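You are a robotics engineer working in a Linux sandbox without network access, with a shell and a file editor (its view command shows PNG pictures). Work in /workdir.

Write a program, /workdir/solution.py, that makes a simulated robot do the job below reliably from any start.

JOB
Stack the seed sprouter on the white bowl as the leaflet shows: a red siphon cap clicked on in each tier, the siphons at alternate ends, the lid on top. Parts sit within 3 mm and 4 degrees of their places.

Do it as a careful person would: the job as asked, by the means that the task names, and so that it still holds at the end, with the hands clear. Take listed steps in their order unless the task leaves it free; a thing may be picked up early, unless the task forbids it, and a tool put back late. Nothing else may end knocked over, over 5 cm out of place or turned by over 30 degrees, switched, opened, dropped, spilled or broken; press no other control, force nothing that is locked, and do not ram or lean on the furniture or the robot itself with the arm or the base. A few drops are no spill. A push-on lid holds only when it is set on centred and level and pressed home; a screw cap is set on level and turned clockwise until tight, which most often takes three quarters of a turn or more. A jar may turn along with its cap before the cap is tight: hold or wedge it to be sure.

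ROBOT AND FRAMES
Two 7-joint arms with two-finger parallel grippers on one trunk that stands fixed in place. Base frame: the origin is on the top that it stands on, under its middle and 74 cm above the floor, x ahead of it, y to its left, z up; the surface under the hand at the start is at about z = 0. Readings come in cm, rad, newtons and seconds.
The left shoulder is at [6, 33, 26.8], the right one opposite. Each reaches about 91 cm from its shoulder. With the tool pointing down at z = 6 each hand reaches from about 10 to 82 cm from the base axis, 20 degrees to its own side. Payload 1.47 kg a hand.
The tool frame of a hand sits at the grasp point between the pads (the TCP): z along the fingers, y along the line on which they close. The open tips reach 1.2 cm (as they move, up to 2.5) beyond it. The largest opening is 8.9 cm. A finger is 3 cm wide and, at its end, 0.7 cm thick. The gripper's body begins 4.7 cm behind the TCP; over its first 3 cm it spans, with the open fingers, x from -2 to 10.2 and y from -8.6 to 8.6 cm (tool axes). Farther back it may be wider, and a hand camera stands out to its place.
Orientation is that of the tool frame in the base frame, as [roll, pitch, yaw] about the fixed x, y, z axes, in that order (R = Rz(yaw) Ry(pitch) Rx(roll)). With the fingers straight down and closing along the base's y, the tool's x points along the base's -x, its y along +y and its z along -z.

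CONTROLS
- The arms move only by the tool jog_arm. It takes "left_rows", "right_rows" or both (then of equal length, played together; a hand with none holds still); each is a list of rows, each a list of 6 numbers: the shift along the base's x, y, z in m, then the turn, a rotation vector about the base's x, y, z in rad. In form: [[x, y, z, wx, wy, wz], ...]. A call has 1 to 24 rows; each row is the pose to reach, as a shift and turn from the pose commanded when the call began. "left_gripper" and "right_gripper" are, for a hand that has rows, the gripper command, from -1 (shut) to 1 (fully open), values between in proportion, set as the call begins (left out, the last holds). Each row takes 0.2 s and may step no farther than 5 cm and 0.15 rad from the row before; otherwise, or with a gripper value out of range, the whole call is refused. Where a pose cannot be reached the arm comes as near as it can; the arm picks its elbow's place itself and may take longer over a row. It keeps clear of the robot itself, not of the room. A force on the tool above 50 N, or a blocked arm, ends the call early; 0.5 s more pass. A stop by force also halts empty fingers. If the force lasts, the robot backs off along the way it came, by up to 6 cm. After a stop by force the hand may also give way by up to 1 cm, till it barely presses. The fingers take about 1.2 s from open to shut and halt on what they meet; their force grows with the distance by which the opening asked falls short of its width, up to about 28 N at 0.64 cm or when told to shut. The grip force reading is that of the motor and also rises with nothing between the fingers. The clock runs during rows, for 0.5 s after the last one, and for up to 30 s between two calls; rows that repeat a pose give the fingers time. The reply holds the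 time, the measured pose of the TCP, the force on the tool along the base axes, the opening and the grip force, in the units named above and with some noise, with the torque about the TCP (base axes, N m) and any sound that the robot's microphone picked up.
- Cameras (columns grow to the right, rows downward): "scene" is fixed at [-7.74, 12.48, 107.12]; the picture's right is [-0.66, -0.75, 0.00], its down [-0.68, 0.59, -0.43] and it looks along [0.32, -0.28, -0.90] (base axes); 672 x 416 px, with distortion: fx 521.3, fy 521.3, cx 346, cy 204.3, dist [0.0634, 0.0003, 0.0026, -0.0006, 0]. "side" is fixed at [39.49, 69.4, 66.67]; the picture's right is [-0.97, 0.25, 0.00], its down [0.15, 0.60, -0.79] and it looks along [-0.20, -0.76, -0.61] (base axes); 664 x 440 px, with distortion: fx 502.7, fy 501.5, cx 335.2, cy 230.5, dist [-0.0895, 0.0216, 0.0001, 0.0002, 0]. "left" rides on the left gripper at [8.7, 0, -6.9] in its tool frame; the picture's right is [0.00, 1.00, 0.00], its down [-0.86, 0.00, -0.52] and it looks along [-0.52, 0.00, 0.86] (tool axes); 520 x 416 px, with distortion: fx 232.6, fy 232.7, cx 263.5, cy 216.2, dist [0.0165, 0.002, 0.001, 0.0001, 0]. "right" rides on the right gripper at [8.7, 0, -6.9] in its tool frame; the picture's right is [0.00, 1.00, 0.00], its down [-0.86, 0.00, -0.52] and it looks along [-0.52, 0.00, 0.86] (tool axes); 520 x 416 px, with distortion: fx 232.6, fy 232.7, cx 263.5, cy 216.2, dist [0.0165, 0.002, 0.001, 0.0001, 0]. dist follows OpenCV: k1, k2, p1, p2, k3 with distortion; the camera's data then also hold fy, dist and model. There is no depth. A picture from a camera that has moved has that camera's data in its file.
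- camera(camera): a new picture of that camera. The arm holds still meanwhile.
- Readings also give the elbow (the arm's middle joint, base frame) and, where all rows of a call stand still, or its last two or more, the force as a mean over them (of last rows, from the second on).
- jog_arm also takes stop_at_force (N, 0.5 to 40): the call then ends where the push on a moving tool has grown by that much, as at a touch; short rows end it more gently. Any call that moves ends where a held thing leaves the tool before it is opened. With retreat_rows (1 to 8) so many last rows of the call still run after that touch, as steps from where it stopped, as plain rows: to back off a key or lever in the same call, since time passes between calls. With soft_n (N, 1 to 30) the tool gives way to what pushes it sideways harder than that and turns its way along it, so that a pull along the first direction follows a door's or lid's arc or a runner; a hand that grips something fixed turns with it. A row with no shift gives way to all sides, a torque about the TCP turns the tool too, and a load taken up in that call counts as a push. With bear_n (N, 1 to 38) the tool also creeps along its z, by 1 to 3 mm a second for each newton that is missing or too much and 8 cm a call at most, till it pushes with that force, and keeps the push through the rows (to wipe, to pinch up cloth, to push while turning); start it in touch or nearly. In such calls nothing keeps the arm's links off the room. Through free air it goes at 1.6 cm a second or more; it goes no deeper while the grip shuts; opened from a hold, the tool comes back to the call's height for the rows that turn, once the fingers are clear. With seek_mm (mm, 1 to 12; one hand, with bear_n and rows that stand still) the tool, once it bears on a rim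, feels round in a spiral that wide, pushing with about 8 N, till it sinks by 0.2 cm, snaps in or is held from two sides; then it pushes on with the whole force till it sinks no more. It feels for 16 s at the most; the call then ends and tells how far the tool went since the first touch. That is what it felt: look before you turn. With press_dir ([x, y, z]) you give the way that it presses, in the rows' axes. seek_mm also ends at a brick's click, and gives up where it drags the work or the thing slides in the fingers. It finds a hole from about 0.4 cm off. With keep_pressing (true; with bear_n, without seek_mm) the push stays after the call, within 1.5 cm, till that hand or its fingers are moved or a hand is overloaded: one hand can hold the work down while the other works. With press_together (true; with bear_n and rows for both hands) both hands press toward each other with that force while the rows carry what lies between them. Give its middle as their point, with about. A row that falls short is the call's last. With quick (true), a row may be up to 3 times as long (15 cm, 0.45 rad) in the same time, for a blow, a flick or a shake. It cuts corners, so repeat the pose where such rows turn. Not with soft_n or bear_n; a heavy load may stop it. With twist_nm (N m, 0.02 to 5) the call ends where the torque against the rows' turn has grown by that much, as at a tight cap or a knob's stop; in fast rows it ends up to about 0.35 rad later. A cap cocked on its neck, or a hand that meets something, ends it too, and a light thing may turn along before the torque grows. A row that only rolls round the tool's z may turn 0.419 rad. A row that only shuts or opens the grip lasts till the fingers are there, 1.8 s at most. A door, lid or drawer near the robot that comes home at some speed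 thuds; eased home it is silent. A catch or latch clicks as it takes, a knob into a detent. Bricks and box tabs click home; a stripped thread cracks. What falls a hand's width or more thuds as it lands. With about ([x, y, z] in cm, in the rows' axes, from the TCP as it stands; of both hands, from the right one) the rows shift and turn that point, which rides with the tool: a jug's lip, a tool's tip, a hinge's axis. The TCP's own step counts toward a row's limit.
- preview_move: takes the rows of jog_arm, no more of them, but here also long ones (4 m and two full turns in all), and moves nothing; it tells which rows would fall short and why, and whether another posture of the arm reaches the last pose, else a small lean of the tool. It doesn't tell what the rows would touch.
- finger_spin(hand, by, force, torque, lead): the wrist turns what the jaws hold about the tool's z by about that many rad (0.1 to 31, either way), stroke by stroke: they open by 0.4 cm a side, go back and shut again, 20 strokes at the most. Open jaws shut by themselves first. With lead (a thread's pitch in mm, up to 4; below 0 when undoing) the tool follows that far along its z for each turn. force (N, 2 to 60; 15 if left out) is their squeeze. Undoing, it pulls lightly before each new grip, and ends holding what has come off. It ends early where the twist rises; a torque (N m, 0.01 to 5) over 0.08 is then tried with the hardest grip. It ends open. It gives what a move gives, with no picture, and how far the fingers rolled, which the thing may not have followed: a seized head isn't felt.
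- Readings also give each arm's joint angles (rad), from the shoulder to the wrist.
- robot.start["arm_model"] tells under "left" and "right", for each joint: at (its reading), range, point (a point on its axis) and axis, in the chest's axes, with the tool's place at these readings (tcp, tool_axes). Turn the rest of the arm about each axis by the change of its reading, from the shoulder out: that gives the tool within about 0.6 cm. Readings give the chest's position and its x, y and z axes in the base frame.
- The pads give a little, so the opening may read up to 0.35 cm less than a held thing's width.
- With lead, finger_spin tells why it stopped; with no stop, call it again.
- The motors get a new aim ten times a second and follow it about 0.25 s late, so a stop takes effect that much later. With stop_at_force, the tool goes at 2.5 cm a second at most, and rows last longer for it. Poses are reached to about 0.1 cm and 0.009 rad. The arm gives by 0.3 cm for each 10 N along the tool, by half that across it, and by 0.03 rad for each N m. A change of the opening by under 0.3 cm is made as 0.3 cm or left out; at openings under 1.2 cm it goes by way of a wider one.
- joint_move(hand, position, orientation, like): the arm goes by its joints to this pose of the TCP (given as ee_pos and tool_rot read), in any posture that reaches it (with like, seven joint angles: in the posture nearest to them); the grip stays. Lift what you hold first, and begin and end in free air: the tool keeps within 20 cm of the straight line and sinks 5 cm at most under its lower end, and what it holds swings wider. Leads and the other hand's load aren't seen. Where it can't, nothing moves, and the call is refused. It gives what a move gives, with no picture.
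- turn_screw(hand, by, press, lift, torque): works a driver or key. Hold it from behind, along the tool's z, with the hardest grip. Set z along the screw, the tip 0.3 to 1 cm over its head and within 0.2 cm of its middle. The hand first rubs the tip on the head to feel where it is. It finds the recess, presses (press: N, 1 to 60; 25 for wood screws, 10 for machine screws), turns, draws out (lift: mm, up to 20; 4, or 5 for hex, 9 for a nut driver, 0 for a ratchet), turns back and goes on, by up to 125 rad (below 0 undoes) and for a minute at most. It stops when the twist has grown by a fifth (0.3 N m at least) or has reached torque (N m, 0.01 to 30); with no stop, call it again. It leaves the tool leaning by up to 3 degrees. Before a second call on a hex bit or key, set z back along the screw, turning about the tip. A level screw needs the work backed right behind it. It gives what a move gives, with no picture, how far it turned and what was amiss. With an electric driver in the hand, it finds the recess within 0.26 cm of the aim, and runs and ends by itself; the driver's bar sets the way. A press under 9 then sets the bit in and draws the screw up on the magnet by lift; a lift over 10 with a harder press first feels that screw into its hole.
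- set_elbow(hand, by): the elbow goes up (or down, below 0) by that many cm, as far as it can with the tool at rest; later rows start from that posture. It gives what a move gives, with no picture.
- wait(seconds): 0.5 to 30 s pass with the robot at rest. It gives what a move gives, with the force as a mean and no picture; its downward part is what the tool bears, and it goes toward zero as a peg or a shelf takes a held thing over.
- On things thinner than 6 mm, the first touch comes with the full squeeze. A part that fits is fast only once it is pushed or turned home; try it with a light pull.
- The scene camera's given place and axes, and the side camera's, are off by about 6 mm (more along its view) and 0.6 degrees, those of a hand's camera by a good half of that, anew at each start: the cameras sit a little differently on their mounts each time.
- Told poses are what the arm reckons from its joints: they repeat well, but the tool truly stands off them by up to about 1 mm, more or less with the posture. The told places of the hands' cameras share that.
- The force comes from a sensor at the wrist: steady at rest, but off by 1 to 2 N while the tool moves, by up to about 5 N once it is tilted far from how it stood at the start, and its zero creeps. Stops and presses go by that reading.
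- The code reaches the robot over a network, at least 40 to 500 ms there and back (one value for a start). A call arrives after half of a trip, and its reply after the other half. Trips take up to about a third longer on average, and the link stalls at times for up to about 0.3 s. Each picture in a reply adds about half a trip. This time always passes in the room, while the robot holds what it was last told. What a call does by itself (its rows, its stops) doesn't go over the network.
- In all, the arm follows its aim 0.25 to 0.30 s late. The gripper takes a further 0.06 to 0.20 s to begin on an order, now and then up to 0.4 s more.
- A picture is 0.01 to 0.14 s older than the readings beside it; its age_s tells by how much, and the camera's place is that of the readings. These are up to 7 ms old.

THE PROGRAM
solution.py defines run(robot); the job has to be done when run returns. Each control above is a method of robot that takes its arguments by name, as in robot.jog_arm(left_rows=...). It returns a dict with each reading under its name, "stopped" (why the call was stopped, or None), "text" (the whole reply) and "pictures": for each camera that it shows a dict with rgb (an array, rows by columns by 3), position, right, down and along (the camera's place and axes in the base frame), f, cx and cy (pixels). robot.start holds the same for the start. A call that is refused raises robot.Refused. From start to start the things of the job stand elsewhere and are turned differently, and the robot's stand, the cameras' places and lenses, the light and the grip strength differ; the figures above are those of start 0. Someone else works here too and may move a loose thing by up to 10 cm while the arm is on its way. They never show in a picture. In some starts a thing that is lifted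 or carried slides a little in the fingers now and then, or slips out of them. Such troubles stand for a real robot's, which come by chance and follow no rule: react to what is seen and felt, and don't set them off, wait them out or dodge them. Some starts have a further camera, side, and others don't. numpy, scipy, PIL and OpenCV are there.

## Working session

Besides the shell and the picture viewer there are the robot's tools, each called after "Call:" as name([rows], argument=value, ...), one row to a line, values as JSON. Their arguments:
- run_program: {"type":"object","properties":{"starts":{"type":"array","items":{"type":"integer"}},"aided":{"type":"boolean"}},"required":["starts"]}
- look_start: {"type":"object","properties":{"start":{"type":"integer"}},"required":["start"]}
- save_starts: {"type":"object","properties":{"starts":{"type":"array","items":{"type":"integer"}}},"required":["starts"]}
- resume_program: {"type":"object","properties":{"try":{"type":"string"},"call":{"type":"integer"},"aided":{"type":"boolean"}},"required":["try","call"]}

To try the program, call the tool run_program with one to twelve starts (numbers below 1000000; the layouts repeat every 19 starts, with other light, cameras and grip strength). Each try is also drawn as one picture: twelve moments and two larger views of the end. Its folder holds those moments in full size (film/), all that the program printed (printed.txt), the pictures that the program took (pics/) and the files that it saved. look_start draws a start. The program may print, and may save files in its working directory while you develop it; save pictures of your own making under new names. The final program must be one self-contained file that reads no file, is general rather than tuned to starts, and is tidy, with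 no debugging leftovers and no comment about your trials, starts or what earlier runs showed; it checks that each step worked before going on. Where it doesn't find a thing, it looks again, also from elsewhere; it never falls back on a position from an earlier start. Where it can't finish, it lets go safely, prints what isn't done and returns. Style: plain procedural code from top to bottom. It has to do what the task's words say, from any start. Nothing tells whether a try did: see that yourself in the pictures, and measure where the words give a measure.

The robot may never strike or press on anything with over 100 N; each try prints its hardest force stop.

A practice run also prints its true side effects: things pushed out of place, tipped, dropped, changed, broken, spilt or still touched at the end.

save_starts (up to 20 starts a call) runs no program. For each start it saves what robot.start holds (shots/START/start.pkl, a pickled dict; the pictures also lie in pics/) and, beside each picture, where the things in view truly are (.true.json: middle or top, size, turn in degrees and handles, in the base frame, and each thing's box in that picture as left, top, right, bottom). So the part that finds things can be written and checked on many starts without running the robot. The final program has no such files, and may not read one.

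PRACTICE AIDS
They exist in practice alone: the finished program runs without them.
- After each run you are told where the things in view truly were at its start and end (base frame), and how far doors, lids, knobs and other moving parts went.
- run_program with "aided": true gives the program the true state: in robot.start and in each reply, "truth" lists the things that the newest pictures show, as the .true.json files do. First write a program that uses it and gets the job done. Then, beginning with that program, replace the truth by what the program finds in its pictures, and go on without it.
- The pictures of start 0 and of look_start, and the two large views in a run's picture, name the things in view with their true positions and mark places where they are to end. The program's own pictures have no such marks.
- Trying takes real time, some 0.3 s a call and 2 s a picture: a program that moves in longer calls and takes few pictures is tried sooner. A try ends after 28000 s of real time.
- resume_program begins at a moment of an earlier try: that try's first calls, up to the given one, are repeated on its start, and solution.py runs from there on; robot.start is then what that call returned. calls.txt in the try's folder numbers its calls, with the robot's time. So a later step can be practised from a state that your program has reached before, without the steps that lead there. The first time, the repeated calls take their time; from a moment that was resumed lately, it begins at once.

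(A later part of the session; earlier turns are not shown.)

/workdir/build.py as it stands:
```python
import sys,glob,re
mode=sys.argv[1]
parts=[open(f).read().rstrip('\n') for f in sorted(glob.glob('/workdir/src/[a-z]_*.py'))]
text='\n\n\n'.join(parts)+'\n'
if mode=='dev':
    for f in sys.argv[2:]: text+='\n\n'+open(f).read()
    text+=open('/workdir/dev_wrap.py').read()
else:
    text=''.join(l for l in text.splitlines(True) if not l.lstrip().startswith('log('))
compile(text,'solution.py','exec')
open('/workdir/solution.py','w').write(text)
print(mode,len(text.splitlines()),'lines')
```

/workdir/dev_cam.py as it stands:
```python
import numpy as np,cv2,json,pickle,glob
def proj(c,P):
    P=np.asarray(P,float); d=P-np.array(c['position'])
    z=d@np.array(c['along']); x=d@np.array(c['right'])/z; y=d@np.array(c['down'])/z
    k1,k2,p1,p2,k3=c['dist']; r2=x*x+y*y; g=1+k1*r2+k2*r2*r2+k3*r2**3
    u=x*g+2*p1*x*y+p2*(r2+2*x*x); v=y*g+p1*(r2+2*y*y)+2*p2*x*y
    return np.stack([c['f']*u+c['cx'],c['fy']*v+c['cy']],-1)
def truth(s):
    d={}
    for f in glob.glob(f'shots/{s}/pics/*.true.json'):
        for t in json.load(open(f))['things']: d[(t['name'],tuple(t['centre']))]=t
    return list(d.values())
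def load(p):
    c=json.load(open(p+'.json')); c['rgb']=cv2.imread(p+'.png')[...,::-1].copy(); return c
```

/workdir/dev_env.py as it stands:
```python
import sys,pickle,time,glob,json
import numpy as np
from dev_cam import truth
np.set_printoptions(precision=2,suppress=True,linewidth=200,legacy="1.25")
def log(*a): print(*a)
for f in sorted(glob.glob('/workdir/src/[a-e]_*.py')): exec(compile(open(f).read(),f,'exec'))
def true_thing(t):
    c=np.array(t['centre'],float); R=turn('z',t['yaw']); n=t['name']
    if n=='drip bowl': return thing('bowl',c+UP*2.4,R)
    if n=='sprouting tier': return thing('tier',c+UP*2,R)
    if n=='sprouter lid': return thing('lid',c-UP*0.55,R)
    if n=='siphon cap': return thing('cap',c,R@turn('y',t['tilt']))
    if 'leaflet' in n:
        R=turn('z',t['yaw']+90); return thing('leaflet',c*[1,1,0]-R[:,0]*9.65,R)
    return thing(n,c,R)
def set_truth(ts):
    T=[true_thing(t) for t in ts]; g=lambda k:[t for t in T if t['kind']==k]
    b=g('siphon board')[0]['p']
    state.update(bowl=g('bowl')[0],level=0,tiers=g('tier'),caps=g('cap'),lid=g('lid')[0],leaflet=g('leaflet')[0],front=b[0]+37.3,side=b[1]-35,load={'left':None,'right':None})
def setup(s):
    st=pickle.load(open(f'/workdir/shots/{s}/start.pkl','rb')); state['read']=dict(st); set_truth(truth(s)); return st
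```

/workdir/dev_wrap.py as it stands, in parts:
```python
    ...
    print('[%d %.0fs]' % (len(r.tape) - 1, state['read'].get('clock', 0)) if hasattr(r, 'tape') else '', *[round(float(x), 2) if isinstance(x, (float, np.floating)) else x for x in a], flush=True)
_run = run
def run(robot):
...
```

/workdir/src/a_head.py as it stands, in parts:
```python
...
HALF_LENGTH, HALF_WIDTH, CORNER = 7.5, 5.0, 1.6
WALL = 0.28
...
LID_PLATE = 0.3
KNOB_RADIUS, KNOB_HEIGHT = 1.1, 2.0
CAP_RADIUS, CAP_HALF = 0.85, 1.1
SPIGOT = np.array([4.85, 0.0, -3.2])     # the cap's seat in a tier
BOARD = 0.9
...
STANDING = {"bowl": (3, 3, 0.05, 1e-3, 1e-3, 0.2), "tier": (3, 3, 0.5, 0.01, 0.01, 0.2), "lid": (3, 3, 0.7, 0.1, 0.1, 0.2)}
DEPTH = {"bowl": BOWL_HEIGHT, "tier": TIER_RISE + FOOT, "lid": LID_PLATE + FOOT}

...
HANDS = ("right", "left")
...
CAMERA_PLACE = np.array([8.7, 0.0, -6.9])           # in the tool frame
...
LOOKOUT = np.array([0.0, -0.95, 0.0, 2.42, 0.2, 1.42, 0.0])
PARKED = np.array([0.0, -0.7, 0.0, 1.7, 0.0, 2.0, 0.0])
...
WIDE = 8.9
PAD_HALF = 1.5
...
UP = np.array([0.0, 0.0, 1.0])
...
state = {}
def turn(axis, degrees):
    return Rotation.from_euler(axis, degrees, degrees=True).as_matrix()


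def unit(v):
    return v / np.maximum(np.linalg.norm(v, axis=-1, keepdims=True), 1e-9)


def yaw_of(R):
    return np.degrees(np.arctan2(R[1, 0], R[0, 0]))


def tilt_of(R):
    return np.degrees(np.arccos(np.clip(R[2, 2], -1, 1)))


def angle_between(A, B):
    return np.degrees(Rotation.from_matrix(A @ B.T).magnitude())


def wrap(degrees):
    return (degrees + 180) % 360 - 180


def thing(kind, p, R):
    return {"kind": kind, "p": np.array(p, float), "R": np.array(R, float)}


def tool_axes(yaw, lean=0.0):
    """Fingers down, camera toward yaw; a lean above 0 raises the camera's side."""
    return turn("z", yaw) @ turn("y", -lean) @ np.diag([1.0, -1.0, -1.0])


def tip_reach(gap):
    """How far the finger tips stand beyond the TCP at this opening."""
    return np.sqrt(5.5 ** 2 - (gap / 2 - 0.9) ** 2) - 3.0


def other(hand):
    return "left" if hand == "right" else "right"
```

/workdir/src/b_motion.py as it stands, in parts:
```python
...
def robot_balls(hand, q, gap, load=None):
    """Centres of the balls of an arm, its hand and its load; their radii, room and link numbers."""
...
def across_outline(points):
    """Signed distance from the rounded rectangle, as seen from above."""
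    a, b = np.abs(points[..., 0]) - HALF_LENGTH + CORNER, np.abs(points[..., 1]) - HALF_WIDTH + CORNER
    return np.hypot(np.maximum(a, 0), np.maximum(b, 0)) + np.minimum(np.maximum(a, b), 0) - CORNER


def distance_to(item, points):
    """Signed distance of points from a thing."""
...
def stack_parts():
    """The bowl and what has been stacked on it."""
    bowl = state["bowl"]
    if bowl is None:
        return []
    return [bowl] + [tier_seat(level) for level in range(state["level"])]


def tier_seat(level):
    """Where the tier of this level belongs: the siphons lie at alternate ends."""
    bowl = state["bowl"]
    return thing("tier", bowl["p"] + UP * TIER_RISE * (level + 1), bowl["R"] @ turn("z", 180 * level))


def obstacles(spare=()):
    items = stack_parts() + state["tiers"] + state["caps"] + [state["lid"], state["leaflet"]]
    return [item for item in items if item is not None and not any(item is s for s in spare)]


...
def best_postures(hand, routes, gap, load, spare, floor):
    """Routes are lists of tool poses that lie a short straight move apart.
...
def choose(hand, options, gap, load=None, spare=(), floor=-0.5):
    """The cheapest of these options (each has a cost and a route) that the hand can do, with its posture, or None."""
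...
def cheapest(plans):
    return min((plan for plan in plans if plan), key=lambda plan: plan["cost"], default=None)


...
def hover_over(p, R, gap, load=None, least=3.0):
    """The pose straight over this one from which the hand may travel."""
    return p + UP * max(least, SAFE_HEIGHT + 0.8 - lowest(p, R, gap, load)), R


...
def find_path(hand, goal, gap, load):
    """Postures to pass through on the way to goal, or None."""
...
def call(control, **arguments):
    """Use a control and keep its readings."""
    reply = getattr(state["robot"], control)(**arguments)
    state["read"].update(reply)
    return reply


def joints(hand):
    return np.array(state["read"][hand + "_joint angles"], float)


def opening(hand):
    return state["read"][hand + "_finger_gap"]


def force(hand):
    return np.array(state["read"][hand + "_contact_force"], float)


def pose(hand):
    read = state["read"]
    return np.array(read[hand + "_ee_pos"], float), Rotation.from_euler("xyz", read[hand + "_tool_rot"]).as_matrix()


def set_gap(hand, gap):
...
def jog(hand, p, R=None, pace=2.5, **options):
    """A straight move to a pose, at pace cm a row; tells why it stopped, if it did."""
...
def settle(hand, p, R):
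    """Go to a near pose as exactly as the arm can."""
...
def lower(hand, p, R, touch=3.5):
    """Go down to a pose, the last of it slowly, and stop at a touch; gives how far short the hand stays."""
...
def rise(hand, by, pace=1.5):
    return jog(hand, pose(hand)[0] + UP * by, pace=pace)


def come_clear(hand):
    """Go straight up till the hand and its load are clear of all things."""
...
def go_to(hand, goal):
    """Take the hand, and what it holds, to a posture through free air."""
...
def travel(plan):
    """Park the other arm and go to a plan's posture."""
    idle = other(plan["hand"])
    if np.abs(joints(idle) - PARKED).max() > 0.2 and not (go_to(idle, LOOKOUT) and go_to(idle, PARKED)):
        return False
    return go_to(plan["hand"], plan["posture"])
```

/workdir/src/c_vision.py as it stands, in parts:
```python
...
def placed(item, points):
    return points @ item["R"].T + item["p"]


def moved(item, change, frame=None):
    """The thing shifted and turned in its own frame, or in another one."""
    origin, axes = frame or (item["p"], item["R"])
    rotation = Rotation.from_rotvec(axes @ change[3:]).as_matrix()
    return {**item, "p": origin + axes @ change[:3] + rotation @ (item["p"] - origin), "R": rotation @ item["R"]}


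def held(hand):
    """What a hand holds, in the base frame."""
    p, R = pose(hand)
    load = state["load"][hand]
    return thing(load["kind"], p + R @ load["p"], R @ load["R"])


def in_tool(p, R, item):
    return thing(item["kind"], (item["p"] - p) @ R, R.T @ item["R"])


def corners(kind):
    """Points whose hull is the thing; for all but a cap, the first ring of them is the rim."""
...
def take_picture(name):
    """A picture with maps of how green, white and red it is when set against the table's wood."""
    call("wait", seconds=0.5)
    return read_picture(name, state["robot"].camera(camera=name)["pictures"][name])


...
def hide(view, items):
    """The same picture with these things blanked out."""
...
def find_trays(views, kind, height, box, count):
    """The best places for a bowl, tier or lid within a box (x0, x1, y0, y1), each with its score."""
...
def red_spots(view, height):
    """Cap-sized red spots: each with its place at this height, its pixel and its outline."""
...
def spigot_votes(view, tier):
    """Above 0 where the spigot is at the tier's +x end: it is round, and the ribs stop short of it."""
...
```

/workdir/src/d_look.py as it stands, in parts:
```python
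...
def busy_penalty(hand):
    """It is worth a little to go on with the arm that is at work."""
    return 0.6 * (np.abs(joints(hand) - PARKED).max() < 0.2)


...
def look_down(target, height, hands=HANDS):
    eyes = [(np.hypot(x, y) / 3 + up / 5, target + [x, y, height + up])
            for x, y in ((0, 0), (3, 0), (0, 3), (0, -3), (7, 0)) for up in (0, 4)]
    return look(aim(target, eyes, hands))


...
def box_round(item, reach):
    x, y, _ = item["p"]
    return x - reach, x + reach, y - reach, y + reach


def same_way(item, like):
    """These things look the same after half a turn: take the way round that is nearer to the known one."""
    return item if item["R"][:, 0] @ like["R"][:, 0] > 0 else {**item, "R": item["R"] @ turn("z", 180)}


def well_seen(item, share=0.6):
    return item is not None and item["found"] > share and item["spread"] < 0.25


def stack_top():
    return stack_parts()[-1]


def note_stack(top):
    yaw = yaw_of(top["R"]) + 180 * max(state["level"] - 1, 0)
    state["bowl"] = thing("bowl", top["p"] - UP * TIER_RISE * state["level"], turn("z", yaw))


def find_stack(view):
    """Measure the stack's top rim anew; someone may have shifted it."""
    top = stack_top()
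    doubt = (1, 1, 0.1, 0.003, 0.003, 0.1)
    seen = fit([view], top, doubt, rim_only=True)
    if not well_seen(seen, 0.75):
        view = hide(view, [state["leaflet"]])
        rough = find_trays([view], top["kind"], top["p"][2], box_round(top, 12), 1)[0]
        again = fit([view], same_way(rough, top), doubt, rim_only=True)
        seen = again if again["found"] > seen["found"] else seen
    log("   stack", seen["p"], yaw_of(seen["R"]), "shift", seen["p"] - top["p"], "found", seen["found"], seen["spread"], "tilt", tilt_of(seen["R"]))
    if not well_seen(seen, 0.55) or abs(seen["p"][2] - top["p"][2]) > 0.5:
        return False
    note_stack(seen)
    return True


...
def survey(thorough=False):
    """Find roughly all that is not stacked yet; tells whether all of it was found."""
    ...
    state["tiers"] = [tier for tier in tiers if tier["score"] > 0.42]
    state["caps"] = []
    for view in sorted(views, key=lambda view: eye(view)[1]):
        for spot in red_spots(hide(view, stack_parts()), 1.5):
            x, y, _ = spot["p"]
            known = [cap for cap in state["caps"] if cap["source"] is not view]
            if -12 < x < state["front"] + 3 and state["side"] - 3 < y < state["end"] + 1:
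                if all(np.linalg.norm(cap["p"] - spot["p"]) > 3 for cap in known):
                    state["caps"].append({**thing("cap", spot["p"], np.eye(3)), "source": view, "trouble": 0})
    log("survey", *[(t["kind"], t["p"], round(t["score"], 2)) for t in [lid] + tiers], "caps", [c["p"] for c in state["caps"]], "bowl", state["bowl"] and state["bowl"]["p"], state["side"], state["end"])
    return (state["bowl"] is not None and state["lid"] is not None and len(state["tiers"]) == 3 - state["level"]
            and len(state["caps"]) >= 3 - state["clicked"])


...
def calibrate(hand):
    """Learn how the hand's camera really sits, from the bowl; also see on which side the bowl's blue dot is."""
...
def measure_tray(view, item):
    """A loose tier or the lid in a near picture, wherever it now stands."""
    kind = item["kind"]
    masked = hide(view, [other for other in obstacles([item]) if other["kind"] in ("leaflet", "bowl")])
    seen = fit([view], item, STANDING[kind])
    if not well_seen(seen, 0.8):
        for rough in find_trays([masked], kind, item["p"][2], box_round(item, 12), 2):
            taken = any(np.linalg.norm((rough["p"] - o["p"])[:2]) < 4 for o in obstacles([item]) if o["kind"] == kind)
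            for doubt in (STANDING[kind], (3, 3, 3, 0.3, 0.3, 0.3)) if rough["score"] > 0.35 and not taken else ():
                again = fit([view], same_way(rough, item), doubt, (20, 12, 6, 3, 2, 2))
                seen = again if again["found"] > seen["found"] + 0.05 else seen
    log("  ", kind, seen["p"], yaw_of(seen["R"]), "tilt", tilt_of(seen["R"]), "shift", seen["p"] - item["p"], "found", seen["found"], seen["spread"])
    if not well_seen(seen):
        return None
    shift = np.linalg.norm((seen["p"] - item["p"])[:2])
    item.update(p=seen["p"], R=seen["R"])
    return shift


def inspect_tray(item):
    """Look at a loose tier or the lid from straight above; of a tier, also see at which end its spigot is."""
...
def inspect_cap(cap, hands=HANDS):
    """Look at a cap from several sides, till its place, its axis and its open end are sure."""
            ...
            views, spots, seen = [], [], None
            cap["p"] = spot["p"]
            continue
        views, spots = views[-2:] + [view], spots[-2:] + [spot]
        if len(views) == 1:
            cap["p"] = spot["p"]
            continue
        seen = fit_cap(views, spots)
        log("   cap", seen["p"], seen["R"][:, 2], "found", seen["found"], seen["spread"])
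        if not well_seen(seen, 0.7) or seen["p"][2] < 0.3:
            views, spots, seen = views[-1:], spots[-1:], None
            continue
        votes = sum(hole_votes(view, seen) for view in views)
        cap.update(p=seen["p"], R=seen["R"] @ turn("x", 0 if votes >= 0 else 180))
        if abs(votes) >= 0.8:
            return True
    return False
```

```bash
cd /workdir && cat > src/e_handle.py <<'E'
# ---------------------------------------------------------------- taking and putting down

def holding(hand):
    load = state["load"][hand]
    return load is not None and HELD_GAP[load["kind"]][0] < opening(hand) < HELD_GAP[load["kind"]][1]


def tool_for(item, load):
    """The tool pose at which a thing that sits so in the hand has this pose."""
    R = item["R"] @ load["R"].T
    return item["p"] - R @ load["p"], R


def grip(item, p, R, gap, cost=0.0):
    """The option of taking a thing at this tool pose; one that is like a failed grip costs more."""
    for place, axes, blocked in state["failed"]:
        if np.linalg.norm(place - item["p"]) < 2.0 and abs(axes[:, 1] @ R[:, 1]) > 0.9:
            cost += 4.0 if blocked else 1.0 + 1.5 * (angle_between(axes, R) < 15)
    load = in_tool(p, R, item)
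    return {"cost": cost, "load": load, "gap": gap, "route": [(p, R), hover_over(p, R, gap, load)]}


def forget(item):
    state["tiers"] = [tier for tier in state["tiers"] if tier is not item]
    state["caps"] = [cap for cap in state["caps"] if cap is not item]
    state["lid"] = None if state["lid"] is item else state["lid"]


def take(item, plan):
    """From the pose over a thing: go down, shut the fingers on it and lift it."""
    hand = plan["hand"]
    p, R = tool_for(item, plan["load"])
    over = np.r_[p[:2], pose(hand)[0][2]]
    short = lower(hand, p, R) if settle(hand, over, R) else 9.0
    if short > 0.05:
        rise(hand, 0.1)
    if short < plan.get("slack", 0.3):
        state["load"][hand] = in_tool(*pose(hand), item)
        set_gap(hand, 0)
        log("   shut", opening(hand), force(hand), state["load"][hand]["p"])
    if holding(hand):
        forget(item)
        state["taken"] = item
        if not (rise(hand, 1.0, pace=0.3) or jog(hand, over, pace=1.2)) and holding(hand):
            return True
    state["failed"].append((item["p"], R, short >= plan.get("slack", 0.3)))
    return False


def let_go(hand):
    """Open the fingers a little and draw them straight up."""
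    load = state["load"][hand]
    state["load"][hand] = None
    set_gap(hand, OPEN_GAP[load["kind"]])
    rise(hand, 3.5, pace=1.0)


def free_places(kind):
    """The places where tiers or the lid once stood, and where there is room for such a thing now."""
    points = corners(kind) * [1, 1, 0] * (2.5 if kind == "cap" else 1) + UP
    return [place for place in state["places"] if (kind != "cap" or place["kind"] == "tier")
            and all(distance_to(item, placed(place, points)).min() > 0.2 for item in obstacles())]


def put_back(hand):
    """Set down what a hand still holds, as it stood before, on a free place."""
    load = state["load"][hand]
    if holding(hand):
        come_clear(hand)
        options = []
        for place in free_places(load["kind"]):
            for yaw in range(0, 360, 30 if load["kind"] == "cap" else 180):
                if load["kind"] == "cap":
                    R = turn("z", yaw) @ state["taken"]["R"]
                    goal = thing("cap", place["p"] + UP * cap_height(R[2, 2]), R)
                else:
                    goal = thing(load["kind"], place["p"] + UP * DEPTH[load["kind"]], place["R"] @ turn("z", yaw))
                p, R = tool_for(goal, load)
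                options.append({"cost": np.linalg.norm(p - pose(hand)[0]) / 30,
                                "route": [(p, R), hover_over(p, R, opening(hand), load)]})
        plan = choose(hand, options, opening(hand), load)
        if plan:
            travel(plan)
        for _ in range(8):
            p, R = pose(hand)
            if not holding(hand) or jog(hand, p - UP * 4, pace=0.2, stop_at_force=3.5):
                break
    if load is not None:
        let_go(hand)


def check_load(hand, view):
    """See how the held thing sits in the fingers now; it may have slid."""
    item, frame = held(hand), pose(hand)
    doubt = np.array(SLIDE[item["kind"]])
    seen = fit([view], item, doubt, (6, 3, 2, 2), frame=frame)
    if seen["found"] < 0.8:
        again = fit([view], item, 3 * doubt, (36, 24, 12, 6, 3, 2, 2), frame=frame)
        seen = again if again["found"] > seen["found"] + 0.05 else seen
    log("   in hand", in_tool(*frame, seen)["p"], "shift", in_tool(*frame, seen)["p"] - state["load"][hand]["p"], "turn", np.degrees(Rotation.from_matrix(frame[1].T @ seen["R"] @ item["R"].T @ frame[1]).as_rotvec()), "found", seen["found"], seen["spread"], off_truth(seen))
    if seen["found"] > 0.5:
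        state["load"][hand] = in_tool(*frame, seen)
    return seen["found"] > 0.5


def look_pose(R, load):
    """Where, with these tool axes, the camera sees the stack's rim past what the hand holds."""
    top = stack_top()
    ahead, aside = unit(R[:, 0] * [1, 1, 0]), unit(R[:, 1] * [1, 1, 0])
    length, width = np.abs(np.array([ahead, aside]) @ top["R"][:, :2]) @ [HALF_LENGTH, HALF_WIDTH]
    offset = {"tier": (length - 1.5) * ahead + (width - 1.5) * np.sign(load["p"][1]) * aside + UP * 15,
              "cap": (length - 1.5) * ahead + UP * 15, "lid": 2.0 * ahead + UP * 21}[load["kind"]]
    return top["p"] + offset - R @ CAMERA_PLACE, R


def seats(kind):
    """The ways in which the next thing of this kind may sit on the stack."""
    top = stack_top()
    if kind == "tier":
        return [tier_seat(state["level"])]
    if kind == "lid":
        return [thing("lid", top["p"] + UP * LID_PLATE, top["R"] @ turn("z", yaw)) for yaw in (0, 180)]
    return [thing("cap", placed(top, SPIGOT + UP * CAP_HALF), top["R"] @ turn("z", yaw)) for yaw in range(0, 360, 15)]


def seat_options(load):
    """Routes from a seat on the stack up to the pose for looking at it, for a thing that sits so in the hand."""
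    options = []
    for way, seat in enumerate(seats(load["kind"])):
        p, R = tool_for(seat, load)
        askew = abs(R[:, 1] @ stack_top()["R"][:, 0]) if load["kind"] == "cap" else 0.0
        if askew < 0.6:
            options.append({"cost": 2 * askew, "way": way, "route": [(p, R), (p + UP * 4, R), look_pose(R, load)]})
    return options


def bring_to_stack(hand):
    """Carry the held thing to just over its seat, measuring both on the way; gives the seat, or None."""
    for _ in range(3):
        load = state["load"][hand]
        plan = choose(hand, seat_options(load), opening(hand), spare=stack_parts())
        if not (plan and travel(plan) and holding(hand)):
            return None
        view = take_picture(hand)
        before = stack_top()["p"]
        if not (check_load(hand, view) and find_stack(hide(view, [held(hand)]))):
            return None
        if np.linalg.norm(stack_top()["p"] - before) < 1.5 and angle_between(load["R"], state["load"][hand]["R"]) < 5:
            break
    seat = seats(load["kind"])[plan["way"]]
    for _ in range(3):
        p, R = tool_for(seat, state["load"][hand])
        high = UP * (4.2 if load["kind"] == "cap" else 1.6)
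        if jog(hand, np.r_[p[:2], max(pose(hand)[0][2] - 2, (p + high)[2])], R, pace=1.2) or not settle(hand, p + high, R):
            return None
        if not (holding(hand) and check_load(hand, take_picture(hand))):
            return None
        if np.linalg.norm(tool_for(seat, state["load"][hand])[0] - p) < 0.3:
            return seat
    return None


# ---------------------------------------------------------------- tiers and lid

def tray_grips(item):
    """Ways to pinch a tier's wall, best in the middle of a long side, or to hold the lid by its knob."""
    if item["kind"] == "lid":
        local = [(abs(swing) / 10, UP * (tip_reach(2 * KNOB_RADIUS) + 0.35), yaw + swing)
                 for yaw in (90, -90) for swing in (0, 15, -15)]
    else:
        z = tip_reach(WALL) - 2.0
        local = [(abs(x) / 2, [x, side * (HALF_WIDTH - WALL / 2), z], yaw)
                 for x in (0, 2, -2, 4, -4) for side in (1, -1) for yaw in (0, 180)]
        local += [(2.5, [WALL / 2 - HALF_LENGTH, 0, z], yaw) for yaw in (90, -90)]
    return [grip(item, placed(item, np.array(p)), item["R"] @ tool_axes(yaw), OPEN_GAP[item["kind"]], cost)
            for cost, p, yaw in local]


def tray_plan(item, hand):
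    """The best grip with which this hand can both take a tier or the lid and seat it."""
    options = tray_grips(item)
    onward = [(k, seat["route"]) for k, option in enumerate(options) for seat in seat_options(option["load"])]
    costs = best_postures(hand, [route for _, route in onward], 1.0, None, stack_parts(), -0.5)[0]
    for k, option in enumerate(options):
        option["cost"] += busy_penalty(hand) + min(cost for (owner, _), cost in zip(onward, costs) if owner == k)
    return choose(hand, [option for option in options if option["cost"] < np.inf], OPEN_GAP[item["kind"]], spare=[item])


def take_tray(item):
    """Pick up a tier or the lid; gives the hand that holds it, or None."""
    if not inspect_tray(item):
        return None
    for _ in range(3):
        plan = cheapest(tray_plan(item, hand) for hand in HANDS)
        log("  grip", plan and (plan["hand"], plan["cost"], plan["load"]["p"], plan["posture"]))
        if plan is None or not travel(plan):
            return None
        set_gap(plan["hand"], plan["gap"])
        shift = measure_tray(take_picture(plan["hand"]), item)
        if shift is None:
            return None
        if shift < 1.0:
            if tilt_of(item["R"]) < 2 and item["p"][2] < BOARD + DEPTH[item["kind"]] + 0.5:
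                state["places"].append({**item, "p": item["p"] - UP * DEPTH[item["kind"]]})
            return plan["hand"] if take(item, plan) else None
    return None


def nest(hand):
    """Lower the held tier or lid till its foot is inside the rim below, and let go of it."""
    for nudge in ((0, 0), (0, 0), (0.12, 0.1), (-0.12, -0.1), (0.12, -0.1), (-0.12, 0.1)):
        seat = bring_to_stack(hand)
        if seat is None:
            return False
        p, R = tool_for(moved(seat, np.r_[nudge, np.zeros(4)]), state["load"][hand])
        settle(hand, p + UP * 1.3, R)
        short = lower(hand, p - UP * 0.4, R) - 0.4
        log("  nest", short, state["read"][hand + "_ft_torque"])
        if not holding(hand):
            return False
        if -0.35 < short < 0.25:
            let_go(hand)
            return True
        rise(hand, 3.0)
    return False


def on_stack(kind, view):
    """The tier or lid that lies on the stack, if one does, and whether it is seated there."""
    seat = seats(kind)[0]
    seen = fit([view], seat, (1, 1, 0.5, 0.05, 0.05, 0.1), rim_only=True)
    if not well_seen(seen, 0.8):
        rough = find_trays([view], kind, seat["p"][2], box_round(seat, 7), 1)[0]
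        again = fit([view], same_way(rough, seat), (2, 2, 1.5, 0.2, 0.2, 0.2), (20, 12, 6, 3, 2, 2))
        seen = again if again["found"] > seen["found"] + 0.05 else seen
    off = in_tool(seat["p"], seat["R"], seen)
    log("  on stack", kind, off["p"], "yaw", yaw_of(off["R"]), "tilt", tilt_of(seen["R"]), "found", seen["found"], seen["spread"], off_truth(seen))
    if not well_seen(seen) or off["p"][2] < -2.0:
        return None, False
    seated = abs(off["p"][2]) < 0.25 and tilt_of(seen["R"]) < 1.6 and np.linalg.norm(off["p"][:2]) < 1.0
    return seen, seated and (kind == "lid" or spigot_votes(view, seen) > 0)


def check_top(kind, hands=HANDS):
    """Look whether the next tier, or the lid, sits on the stack as it should; one that lies askew is noted as loose."""
    view = look_down(seats(kind)[0]["p"], 18, hands) or look_down(seats(kind)[0]["p"], 18)
    seen, seated = on_stack(kind, view) if view else (None, False)
    state["astray"] = None if seated else seen
    if seated and kind == "tier":
        state["level"] += 1
        note_stack(seen)
    return seated


def stack_tier(attempt):
    """Stack the next tier; the one nearest to the caps goes first, which makes room for handling them."""
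    caps = np.mean([cap["p"] for cap in state["caps"]] or [np.zeros(3)], axis=0)
    tiers = sorted(state["tiers"], key=lambda tier: np.linalg.norm(tier["p"] - caps))
    hand = take_tray(state["astray"] or tiers[attempt // 2 % len(tiers)]) if tiers else None
    return hand is not None and nest(hand) and check_top("tier", [hand])


def close_lid(attempt):
    hand = take_tray(state["lid"]) if state["lid"] else None
    return hand is not None and nest(hand) and check_top("lid", [hand])
E
cat > src/f_caps.py <<'E'
# ---------------------------------------------------------------- caps

def cap_height(upward):
    """How high a cap's middle is over its lowest point, given the upward part of its axis."""
    return CAP_RADIUS * np.sqrt(max(1 - upward ** 2, 0)) + CAP_HALF * abs(upward)


def pad_place(axis, leans, aside=0.0):
    """Where in the tool frame to hold a cap so that the finger tips stay off the table at both leans.

    Also gives how firm that hold is, from 0 to 1.
    """
    tip = tip_reach(2 * CAP_RADIUS)
    x, z = np.meshgrid(np.arange(-2, 2.01, 0.05), tip + np.arange(-1.2, 1.2, 0.05))
    middle = np.stack([x, 0 * x, z], -1).reshape(-1, 3)
    points = middle[:, None] + np.linspace(-CAP_HALF, CAP_HALF, 23)[:, None] * axis
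    depth = np.minimum(PAD_HALF - np.abs(points[..., 0]), tip - points[..., 2])
    firm = np.clip(depth / 0.4, 0, 1).mean(1) - (0.3 if aside else 0.02) * np.abs(middle[:, 0] - aside)
    for lean, spare in zip(leans, (0.12, -0.05)):
        up = tool_axes(0, lean)[2]
        firm[tip * up[2] - PAD_HALF * abs(up[0]) - middle @ up + cap_height(axis @ up) < spare] = -1
    return middle[firm.argmax()], firm.max()


def upright_lean(axis):
    """The lean of the tool at which a cap with this axis in the tool frame stands upright."""
    return np.degrees(np.arctan2(axis[0], -axis[2]))


def cap_grips(cap):
    """Ways to take a cap in order to stand it up, or else to lay it down in a better place."""
    axis = cap["R"][:, 2]
    heading = np.degrees(np.arctan2(axis[1], axis[0]))
    yaws = range(0, 360, 30) if abs(axis[2]) > 0.96 else (heading, heading + 180)
    options, holds = [], {}
    for lean in (-40, -30, -15, 0, 15, 30, 45, 50, 60):
        for yaw in yaws:
            R = tool_axes(yaw, lean)
            standing = upright_lean(axis @ R)
            for cost, stands, then in ((0, True, standing), (4, False, wrap(standing + 90)), (4, False, wrap(standing - 90))):
                for aside in (0.0, 0.9, -0.9) if lean == then == 0 else (0.0,):
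                    if -41 < then < 61:
                        key = (lean, round(then), stands, aside, round(standing))
                        holds[key] = holds.get(key) or pad_place(axis @ R, (lean, then), aside)
                        middle, firm = holds[key]
                        if firm > 0.15:
                            extra = 1 - firm + 2 * abs(aside) + max(-30 - min(lean, then), 0) / 20
                            options.append({**grip(cap, cap["p"] - R @ middle, R, OPEN_GAP["cap"], cost + extra),
                                            "stands": stands, "then": round(then)})
    for yaw in (heading + 90, heading - 90) if abs(axis[2]) < 0.26 else ():
        for lean, aside in ((0, 0.0), (0, 0.9), (0, -0.9), (25, 0.0), (-20, 0.0)):
            R = tool_axes(yaw, lean)
            middle = pad_place(axis @ R, (lean, lean), aside)[0]
            options.append({**grip(cap, cap["p"] - R @ middle, R, 3.6, 5.0 + 2 * abs(aside) + abs(lean) / 25),
                            "stands": False, "then": lean, "slack": 1.0 if lean == 0 else 0.3})
    return options


def set_down_plan(hand, load, lean, spare):
    """Where to set a held cap down at this lean; a lying one has to lie so that it can be stood up from there."""
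    options, onward = [], []
    for place in free_places("cap") or state["places"][:1]:
        for yaw in range(0, 360, 30):
            R = tool_axes(yaw, lean)
            axis = R @ load["R"][:, 2]
            goal = thing("cap", place["p"] + UP * cap_height(axis[2]), R @ load["R"])
            p = goal["p"] - R @ load["p"]
            options.append({"cost": 0.0, "route": [(p, R), hover_over(p, R, OPEN_GAP["cap"], load)]})
            for swing, later in ((180, 55), (0, -30)):
                R = tool_axes(np.degrees(np.arctan2(axis[1], axis[0])) + swing, later)
                onward.append([(goal["p"] + UP * 0.6 - 2 * R[:, 2], R)])
    if options and axis[2] < 0.7:
        costs = best_postures(hand, onward, OPEN_GAP["cap"], None, spare, -0.5)[0].reshape(-1, 2).min(1)
        options = [{**option, "cost": min(cost, 5.0)} for option, cost in zip(options, costs)]
    return choose(hand, options, OPEN_GAP["cap"], spare=spare)


def regrasp_plan(cap, hand):
    """The best way for this hand to take a cap and set it down nearer to upright."""
    options = cap_grips(cap)
    costs, postures = best_postures(hand, [option["route"] for option in options], 3.4, None, [cap], -0.5)
    costs += [option["cost"] + busy_penalty(hand) for option in options]
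    best, onward = None, {}
    for k in np.argsort(costs):
        if costs[k] + 0.3 > (best["cost"] if best else 1e3):
            break
        option = options[k]
        key = (option["then"], *np.round(option["load"]["R"][:, 2], 1))
        if key not in onward:
            onward[key] = set_down_plan(hand, option["load"], option["then"], [cap])
        if onward[key]:
            best = cheapest([best, {**option, "cost": costs[k] + onward[key]["cost"], "hand": hand, "posture": postures[k]}])
    return best


def direct_plan(cap, hand):
    """The best way for this hand to take an upright cap from above and bring it to its spigot."""
    if cap["R"][2, 2] < 0.96:
        return None
    p = cap["p"] + UP * (tip_reach(2 * CAP_RADIUS) - 0.2)
    options = [grip(cap, p, tool_axes(yaw), OPEN_GAP["cap"], busy_penalty(hand)) for yaw in range(0, 360, 15)]
    onward = choose(hand, seat_options(options[0]["load"]), 2 * CAP_RADIUS, spare=stack_parts())
    plan = choose(hand, options, OPEN_GAP["cap"], spare=[cap]) if onward else None
    return plan and {**plan, "cost": plan["cost"] + onward["cost"]}


def take_cap(cap, plan):
    """Go over a cap, see that it is still there, and pick it up."""
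    hand = plan["hand"]
    if not travel(plan):
        return False
    set_gap(hand, plan["gap"])
    seen = fit([take_picture(hand)], cap, (0.2, 0.2, 0.08, 0.002, 0.002, 0.03), (8, 4, 2, 2), frame=(cap["p"], np.eye(3)))
    log("   cap from hover", seen["p"] - cap["p"], "found", seen["found"], off_truth(seen))
    if seen["found"] < 0.45 or np.linalg.norm(seen["p"] - cap["p"]) > 0.7:
        state["failed"].append((cap["p"], pose(hand)[1], False))
        return False
    cap.update(p=seen["p"], R=seen["R"])
    if not take(cap, plan):
        return False
    load = state["load"][hand]
    axis = load["R"][:, 2]
    squared = unit(axis * ([0, 1, 0] if abs(axis[1]) > 0.7 else [1, 0, 1]))
    load.update(p=load["p"] * [1, 0, 1], R=Rotation.from_rotvec(np.cross(axis, squared)).as_matrix() @ load["R"])
    return True


def set_cap_down(hand, lean):
    """Set the held cap down on a free place at this lean of the tool; gives the cap as it should then be."""
    plan = set_down_plan(hand, state["load"][hand], lean, [])
    if not (plan and travel(plan) and holding(hand)):
        return None
    p, R = plan["route"][0]
    short = lower(hand, p - UP * 0.6, R, touch=3.0) - 0.6
    log("  set down", short, opening(hand))
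    if not holding(hand) or short > 1.0:
        return None
    rise(hand, 0.05)
    cap = held(hand)
    let_go(hand)
    state["caps"].append(cap)
    return cap


def push(hand, newtons, **options):
    """Press along the tool with this force; tells whether a click was heard."""
    reply = call("jog_arm", **{hand + "_rows": [[0.0] * 6] * 6}, bear_n=newtons, **options)
    log("   push", newtons, pose(hand)[0], force(hand), opening(hand), reply["stopped"] or "")
    return any(sound in str(reply.get("heard", "")) + "".join(line for line in reply["text"].splitlines() if "heard" in line)
               for sound in ("snap", "click"))


def set_on_spigot(hand):
    """Slip the held cap over the top tier's spigot and push it down; tells whether it is on, and whether it clicked."""
    for _ in range(3):
        seat = bring_to_stack(hand)
        if seat is None:
            break
        p, R = tool_for(seat, state["load"][hand])
        settle(hand, p + UP * 3.0, R)
        jog(hand, p + UP * 1.7, R, pace=0.15, stop_at_force=3.5) or lower(hand, p - UP * 0.2, R)
        log("  cap touch", pose(hand)[0] - p, force(hand))
        clicked = pose(hand)[0][2] - p[2] > 0.75 and push(hand, 10, seek_mm=4)
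        if not holding(hand):
            break
        if pose(hand)[0][2] - p[2] < 0.75:
            clicked = clicked or push(hand, 14)
            rise(hand, 0.35)
            let_go(hand)
            return True, clicked
        rise(hand, 3.0)
    return False, False


def press_cap(hands):
    """Press the cap on the spigot home with the shut finger tips; tells whether it is seen or heard to be home."""
    load = thing("cap", UP * (tip_reach(0) + CAP_HALF), tool_axes(0))
    plan = cheapest(choose(hand, seat_options(load), 0.0, spare=stack_parts()) for hand in hands)
    if not (plan and travel(plan)):
        return False
    hand = plan["hand"]
    set_gap(hand, 0)
    if not find_stack(take_picture(hand)):
        return False
    p, R = tool_for(seats("cap")[plan["way"]], load)
    if not settle(hand, p + UP * 2.0, R):
        return False
    before = lower(hand, p - UP * 0.5, R) - 0.5
    clicked = -0.4 < before < 1.2 and any(push(hand, newtons) for newtons in (22, 30, 38))
    settle(hand, p + UP * 1.0, R)
    after = lower(hand, p - UP * 0.5, R) - 0.5
    log("  pressed", before, after, clicked)
    rise(hand, 4.0)
    return abs(after) < 0.4 and (clicked or before - after > 0.18 or after < 0.05)


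def cap_in_tier():
    """Look into the top tier: gives the cap that is in it, if any, and whether that is on the spigot."""
    top = stack_top()
    view = look_down(placed(top, UP * 0 + [2.0, 0, 0]), 18)
    if view is None or not find_stack(view):
        return None, False
    top = stack_top()
    for spot in red_spots(view, top["p"][2] - 1.8):
        where = (spot["p"] - top["p"]) @ top["R"]
        if across_outline(where) < 0:
            log("  cap in tier", where, spot["area"])
            return thing("cap", spot["p"], np.eye(3)), np.linalg.norm((where - SPIGOT)[:2]) < 0.45
    return None, False


def fit_siphon(attempt):
    """Stand a cap up if need be, set it on the top tier's spigot and click it home."""
    if not state["capped"]:
        top = stack_top()
        caps = sorted(state["caps"], key=lambda cap: np.linalg.norm(cap["p"] - top["p"]))
        if not caps:
            return False
        cap, hands = state["astray"] or caps[attempt // 3 % len(caps)], HANDS
        for _ in range(5):
            if cap is None or not inspect_cap(cap, hands):
                return False
            plan = cheapest(direct_plan(cap, hand) for hand in HANDS) or cheapest(regrasp_plan(cap, hand) for hand in HANDS)
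            log("  cap plan", plan and (plan["hand"], round(plan["cost"], 2), plan.get("stands"), plan.get("then"), plan["load"]["p"], plan["load"]["R"][:, 2], plan["posture"]))
            if plan is None or not take_cap(cap, plan):
                return False
            hands = [plan["hand"]]
            if "then" not in plan:
                break
            cap = set_cap_down(plan["hand"], plan["then"])
        else:
            return False
        state["capped"], clicked = set_on_spigot(plan["hand"])
        if not state["capped"]:
            return False
    if (press_cap(hands) if attempt == 0 else press_cap(HANDS)) and cap_in_tier()[1]:
        state["clicked"] += 1
        state["capped"] = False
        return True
    return False
E
cat > src/g_run.py <<'E'
# ---------------------------------------------------------------- the job

def look_again(kind):
    """After a failed step: put down what is held and find everything anew; tells whether the step is done after all."""
    for hand in HANDS:
        put_back(hand)
    survey()
    if kind == "cap":
        cap, state["capped"] = cap_in_tier()
        state["astray"] = None if state["capped"] else cap
    elif kind is not None and check_top(kind):
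        return True
    if not all_found():
        survey(thorough=True)
    if state["astray"] is not None:
        astray = state["astray"]
        for item in obstacles():
            if item["kind"] == kind and np.linalg.norm((item["p"] - astray["p"])[:2]) < (2 if kind == "cap" else 7):
                forget(item)
        if kind == "lid":
            state["lid"] = astray
        else:
            state[kind + "s"].append(astray)
    return False


def persist(step, kind, tries):
    """Try a step till it is seen to have worked."""
    for attempt in range(tries):
        log("STEP", step.__name__, attempt, "level", state["level"])
        try:
            if step(attempt) or look_again(kind):
                state["astray"] = None
                return True
        except state["robot"].Refused as refusal:
            print("A call was refused:", refusal)
    return False


def get_ready(attempt):
    """Find the parts, learn how the hand cameras sit, and see which way round the bowl stands."""
    if attempt == 0 and not survey():
        return False
    for hand in HANDS:
        if state["bowl"] is None or not (state["mount"][hand].any() or calibrate(hand)):
            return False
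    log("dot", state["dot"])
    if state["dot"] < 0:
        state["bowl"]["R"] = state["bowl"]["R"] @ turn("z", 180)
    return True


def run(robot):
    state.update(robot=robot, read=dict(robot.start), wood={}, mount={hand: np.zeros(6) for hand in HANDS},
                 load={hand: None for hand in HANDS}, bowl=None, leaflet=None, lid=None, tiers=[], caps=[],
                 level=0, clicked=0, capped=False, dot=0.0, astray=None, taken=None, places=[], failed=[])
    # Till the walls are seen, the arms go no farther out than they stand at the start.
    centres, radii = robot_balls("right", joints("right"), WIDE)[:2]
    state.update(front=62.0, side=min(-47.0, (centres[0, :, 1] - radii).min() - 0.5))
    steps = [("finding the parts", get_ready, None, 5)]
    for number in (1, 2, 3):
        steps += [(f"tier {number}", stack_tier, "tier", 8), (f"the cap of tier {number}", fit_siphon, "cap", 12)]
    steps.append(("the lid", close_lid, "lid", 8))
    while steps and persist(*steps[0][1:]):
        steps.pop(0)
    try:
        for hand in sorted(HANDS, key=busy_penalty):
            put_back(hand)
            go_to(hand, LOOKOUT)
    except robot.Refused as refusal:
        print("A call was refused:", refusal)
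    print("Not done: " + ", ".join(step[0] for step in steps) + "." if steps else "The sprouter is stacked.")
E
python - <<'E'
import re
p='/workdir/src/a_head.py'; s=open(p).read()
s=s.replace('''DEPTH = {"bowl"''','''# The same for a held thing, along and about the tool's axes.
SLIDE = {"tier": (0.4, 0.05, 0.3, 0.01, 0.06, 0.005), "lid": (0.3, 0.1, 0.2, 0.005, 0.05, 0.05),
         "cap": (0.1, 0.03, 0.1, 0.003, 0.04, 0.003)}
OPEN_GAP = {"tier": 2.5, "lid": 4.2, "cap": 3.2}
HELD_GAP = {"tier": (0.12, 0.6), "lid": (1.5, 2.7), "cap": (1.3, 2.5)}
DEPTH = {"bowl"''')
open(p,'w').write(s)
p='/workdir/src/d_look.py'; s=open(p).read()
s=s.replace('''    return (state["bowl"] is not None and state["lid"] is not None and len(state["tiers"]) == 3 - state["level"]
            and len(state["caps"]) >= 3 - state["clicked"])
''','''    return all_found()


def all_found():
    loose = len(state["tiers"]) + len(state["caps"]) + (state["lid"] is not None) + (state["astray"] is not None)
    return state["bowl"] is not None and loose + state["level"] + state["clicked"] + state["capped"] >= 7
''')
s=s.replace('''{**thing("cap", spot["p"], np.eye(3)), "source": view, "trouble": 0}''','''{**thing("cap", spot["p"], np.eye(3)), "source": view}''')
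s=s.replace('''"found", seen["found"], seen["spread"], "tilt", tilt_of(seen["R"]))''','''"found", seen["found"], seen["spread"], "tilt", tilt_of(seen["R"]), off_truth(seen))''')
s=s.replace('''"shift", seen["p"] - item["p"], "found", seen["found"], seen["spread"])''','''"shift", seen["p"] - item["p"], "found", seen["found"], seen["spread"], off_truth(seen))''')
s=s.replace('''log("   cap", seen["p"], seen["R"][:, 2], "found", seen["found"], seen["spread"])''','''log("   cap", seen["p"], seen["R"][:, 2], "found", seen["found"], seen["spread"], off_truth(seen))''')
open(p,'w').write(s)
p='/workdir/dev_wrap.py'; s=open(p).read()
s=s.replace('''_run = run''','''def off_truth(item):
    t = getattr(state['robot'], 'truth', None)
    if not t: return ''
    name, dz = {'bowl': ('drip bowl', 2.4), 'tier': ('sprouting tier', 2), 'lid': ('sprouter lid', -0.55), 'cap': ('siphon cap', 0)}[item['kind']]
    mid = item['p'] - item['R'][:, 2] * dz
    c = [x for x in t if x['name'] == name]
    if not c: return ''
    x = min(c, key=lambda x: np.linalg.norm(mid - x['centre']))
    return 'ERR %s yaw %.0f tilt %s' % (mid - x['centre'], wrap(yaw_of(item['R']) - x['yaw']) if item['kind'] != 'cap' else 0, x['tilt'])
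_run = run''')
open(p,'w').write(s)
p='/workdir/dev_env.py'; s=open(p).read()
s=s.replace("[a-e]_*.py","[a-z]_*.py").replace("def log(*a): print(*a)","def log(*a): print(*a)\ndef off_truth(i): return ''")
open(p,'w').write(s)
E
python build.py dev
```

```text
dev 1790 lines
```

```bash
cd /workdir && cat > dev_plan.py <<'E'
from dev_env import *
import dev_env
def log(*a): pass
dev_env.log=log
def setq(hand,q):
    state['read'][hand+'_joint angles']=list(q); state['read'][other(hand)+'_joint angles']=list(PARKED)
def go(plan,load=None,gap=3):
    h=plan['hand']
    if np.abs(joints(h)-PARKED).max()<0.2: pass
    state['read'][other(h)+'_joint angles']=list(PARKED)
    t=time.time(); path=find_path(h,plan['posture'],gap,load)
    setq(h,plan['posture'])
    return 'NOPATH' if path is None else len(path)
def sim(s):
    setup(s); state.update(failed=[],places=[],clicked=0,astray=None)
    setq('right',LOOKOUT); out=[]; t0=time.time()
    for level in range(3):
        caps=np.mean([c['p'] for c in state['caps']],0)
        t=min(state['tiers'],key=lambda t:np.linalg.norm(t['p']-caps))
        pl=cheapest(tray_plan(t,h) for h in HANDS)
        if not pl: out.append('T:FAIL'); 
        else:
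            a=go(pl); forget(t)
            p2=choose(pl['hand'],seat_options(pl['load']),0.3,spare=stack_parts()); b=go(p2,pl['load'],0.3)
            out.append('T%s%.1f(%s,%s)'%(pl['hand'][0],pl['cost'],a,b))
        forget(t); state['places'].append({**t,'p':t['p']-UP*4}); state['level']+=1
        cap=min(state['caps'],key=lambda c:np.linalg.norm(c['p']-stack_top()['p']))
        txt='C%d:'%round(tilt_of(cap['R']))
        for k in range(4):
            pl=cheapest(direct_plan(cap,h) for h in HANDS) or cheapest(regrasp_plan(cap,h) for h in HANDS)
            if not pl: txt+='FAIL'; break
            a=go(pl); forget(cap)
            if 'then' not in pl: txt+='D%s%.1f(%s)'%(pl['hand'][0],pl['cost'],a); break
            p2=set_down_plan(pl['hand'],pl['load'],pl['then'],[]); b=go(p2,pl['load'],1.7)
            lean=np.degrees(np.arctan2(pl['route'][0][1][2,0],-pl['route'][0][1][2,2]))
            txt+='%s%s[%.0f>%d%s]%.1f(%s,%s) '%('S' if pl['stands'] else 'L',pl['hand'][0],lean,pl['then'],'e' if 'slack' in pl else '',pl['cost'],a,b)
            p,R=p2['route'][0]; cap=thing('cap',p+R@pl['load']['p'],R@pl['load']['R']); state['caps'].append(cap)
        forget(cap); out.append(txt)
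    pl=cheapest(tray_plan(state['lid'],h) for h in HANDS)
    out.append('Lid%s%.1f(%s)'%(pl['hand'][0],pl['cost'],go(pl)) if pl else 'Lid:FAIL')
    print(s,' | '.join(out),'%.0fs'%(time.time()-t0),flush=True)
if __name__=='__main__':
    for s in map(int,sys.argv[1:]): sim(s)
E
export OMP_NUM_THREADS=1; (timeout 550 python dev_plan.py 0 2 4 6 8 10 12 14 16 18 > /tmp/a.txt 2>&1 &  timeout 550 python dev_plan.py 1 3 5 7 9 11 13 15 17 > /tmp/b.txt 2>&1; wait); cat /tmp/a.txt /tmp/b.txt
```

```text
0 Tr0.8(1,1) | C0:Dl1.6(1) | Tl0.5(1,2) | C90:Sl[60>-30]1.9(2,3) Dl0.4(1) | Tl0.4(1,1) | C90:Ll[-20>-20e]7.2(1,1) Sl[-30>60]2.0(1,3) Dl0.6(3) | Lidr1.0(1) 2s
2 Tr0.2(1,1) | C90:Sl[60>-30]2.5(1,3) Dl0.3(2) | Tl0.4(1,2) | C90:Ll[0>0]4.5(1,1) Sl[60>-30]1.8(3,3) Dl0.4(1) | Tl0.4(1,1) | C180:Ll[-30>60]6.2(1,3) Sl[-30>60]1.7(3,3) Dl0.7(3) | Lidr1.0(1) 2s
4 Tr0.3(1,1) | C90:Sl[-30>60]2.4(1,2) Dl0.7(3) | Tl0.5(1,2) | C90:Sl[-30>60]1.9(1,3) Dl0.7(3) | Tl0.8(1,2) | C180:Ll[-30>60]6.5(1,2) Sl[-30>60]1.7(3,3) Dl1.0(3) | Lidl0.3(1) 2s
6 Tr0.4(1,1) | C90:Sr[-30>60]2.2(2,3) Dr0.5(3) | Tr0.5(2,1) | C90:Sr[-30>60]1.7(2,3) Dr0.5(3) | Tr0.2(1,1) | C90:Sr[-30>60]1.8(1,1) Dr0.5(3) | Lidr0.7(1) 2s
8 Tr0.4(2,1) | C90:Lr[0>0]4.9(1,1) Sr[-30>60]2.8(1,2) Dr0.5(3) | Tr0.5(1,1) | C0:Dl1.1(1) | Tl1.0(1,1) | C90:Sl[-30>60]2.9(1,4) Dl0.7(3) | Lidl0.5(3) 2s
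10 Tr0.3(1,1) | C0:Dl1.2(1) | Tl0.4(1,1) | C90:Ll[0>0]4.5(1,1) Sl[-30>60]2.3(1,2) Dl0.8(2) | Tr1.0(1,1) | C90:Lr[-40>-40]7.7(2,1) Sr[-30>60]3.3(2,3) Dr0.6(3) | Lidr0.4(1) 2s
12 Tr0.3(1,1) | C0:Dl1.1(1) | Tl0.5(1,1) | C0:Dl0.3(1) | Tl0.3(2,1) | C121:Ll[0>-31]5.6(1,2) Sl[50>-40]2.6(3,2) Dl0.4(1) | Lidl0.5(2) 1s
14 Tr0.4(1,1) | C90:Sr[-30>60]2.2(2,2) Dr0.7(3) | Tr0.9(1,1) | C0:Dl1.2(1) | Tl0.4(1,1) | C90:Sl[-30>60]2.2(1,3) Dl0.7(3) | Lidr1.0(1) 1s
16 Tr0.9(1,1) | C90:Sl[-30>60]3.3(1,3) Dl0.5(3) | Tl0.7(1,1) | C0:Dl0.4(1) | Tl0.3(1,2) | C90:Sr[-30>60]2.9(1,3) Dr0.7(3) | Lidr0.3(3) 2s
18 Tr0.3(1,1) | C90:Sl[-30>60]3.2(1,5) Dl0.6(3) | Tr1.3(1,1) | C0:Dl1.1(1) | Tl1.0(1,1) | C90:Lr[-30>-30]6.8(1,1) Sr[60>-30]1.9(3,2) Dr0.3(1) | Lidr0.7(1) 2s
1 Tr0.7(1,1) | C90:Lr[0>0]4.8(1,1) Sr[50>-40]2.6(2,2) Dr0.3(1) | Tr0.5(1,1) | C0:Dl1.2(1) | Tl0.6(2,1) | C90:Sl[50>-40]2.2(1,3) Dl0.5(1) | Lidr1.1(1) 2s
3 Tr0.9(1,1) | C90:Lr[0>0]5.3(1,1) Sr[-30>60]2.0(1,3) Dr0.8(3) | Tr0.6(2,2) | C0:Dl1.1(1) | Tl0.3(2,1) | C90:Sl[-30>60]2.9(2,3) Dl0.4(3) | Lidr1.0(1) 2s
5 Tr0.5(1,1) | C0:Dr0.3(1) | Tr0.3(1,1) | C90:Sr[-30>60]2.5(3,3) Dr0.5(3) | Tl1.5(1,2) | C90:Sl[-30>60]2.1(2,3) Dl0.7(3) | Lidr0.9(1) 1s
7 Tr0.6(1,1) | C90:Lr[0>0]5.1(2,1) Sr[60>-30]2.6(3,3) Dr0.4(1) | Tr0.3(1,2) | C0:Dl1.2(1) | Tl0.5(2,1) | C90:Sl[-30>60]2.5(2,3) Dl0.7(3) | Lidr0.9(1) 2s
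9 Tr0.4(1,1) | C90:Sr[-30>60]2.0(2,3) Dr0.5(3) | Tr0.6(2,2) | C90:Sr[-30>60]2.2(3,2) Dr0.4(3) | Tr0.4(1,1) | C90:Ll[0>0]5.9(2,1) Sl[60>-30]1.4(3,3) Dl0.3(1) | Lidr0.9(1) 2s
11 Tr0.5(2,1) | C90:Lr[0>0]4.2(1,1) Sr[-30>60]2.0(1,2) Dr0.6(2) | Tr0.6(1,2) | C0:Dl1.1(1) | Tl0.5(1,2) | C90:Ll[-30>-30]6.7(1,1) Sl[60>-30]2.1(3,3) Dl0.8(1) | Lidl0.5(3) 2s
13 Tr0.9(1,1) | C0:Dr0.7(1) | Tr0.7(1,1) | C90:Sl[-30>60]2.7(1,2) Dl0.5(3) | Tl0.3(1,1) | C90:Sl[-30>60]2.5(2,3) Dl0.5(3) | Lidl0.5(1) 1s
15 Tr0.5(1,1) | C90:Sr[60>-30]2.0(3,2) Dr0.3(1) | Tr0.6(1,2) | C90:Lr[-15>-15]5.1(2,1) Sr[-40>50]2.6(2,3) Dr0.5(3) | Tl1.1(1,1) | C90:Sl[-30>60]2.4(1,3) Dl1.8(2) | Lidl0.5(1) 2s
17 Tr0.8(1,1) | C90:Lr[0>0]4.3(1,1) Sr[-30>60]2.0(1,3) Dr0.7(3) | Tr0.5(1,2) | C0:Dl1.2(1) | Tl0.7(2,1) | C90:Ll[-15>-15]5.8(1,1) Sl[50>-40]2.2(3,4) Dl0.5(1) | Lidr1.0(1) 2s
```

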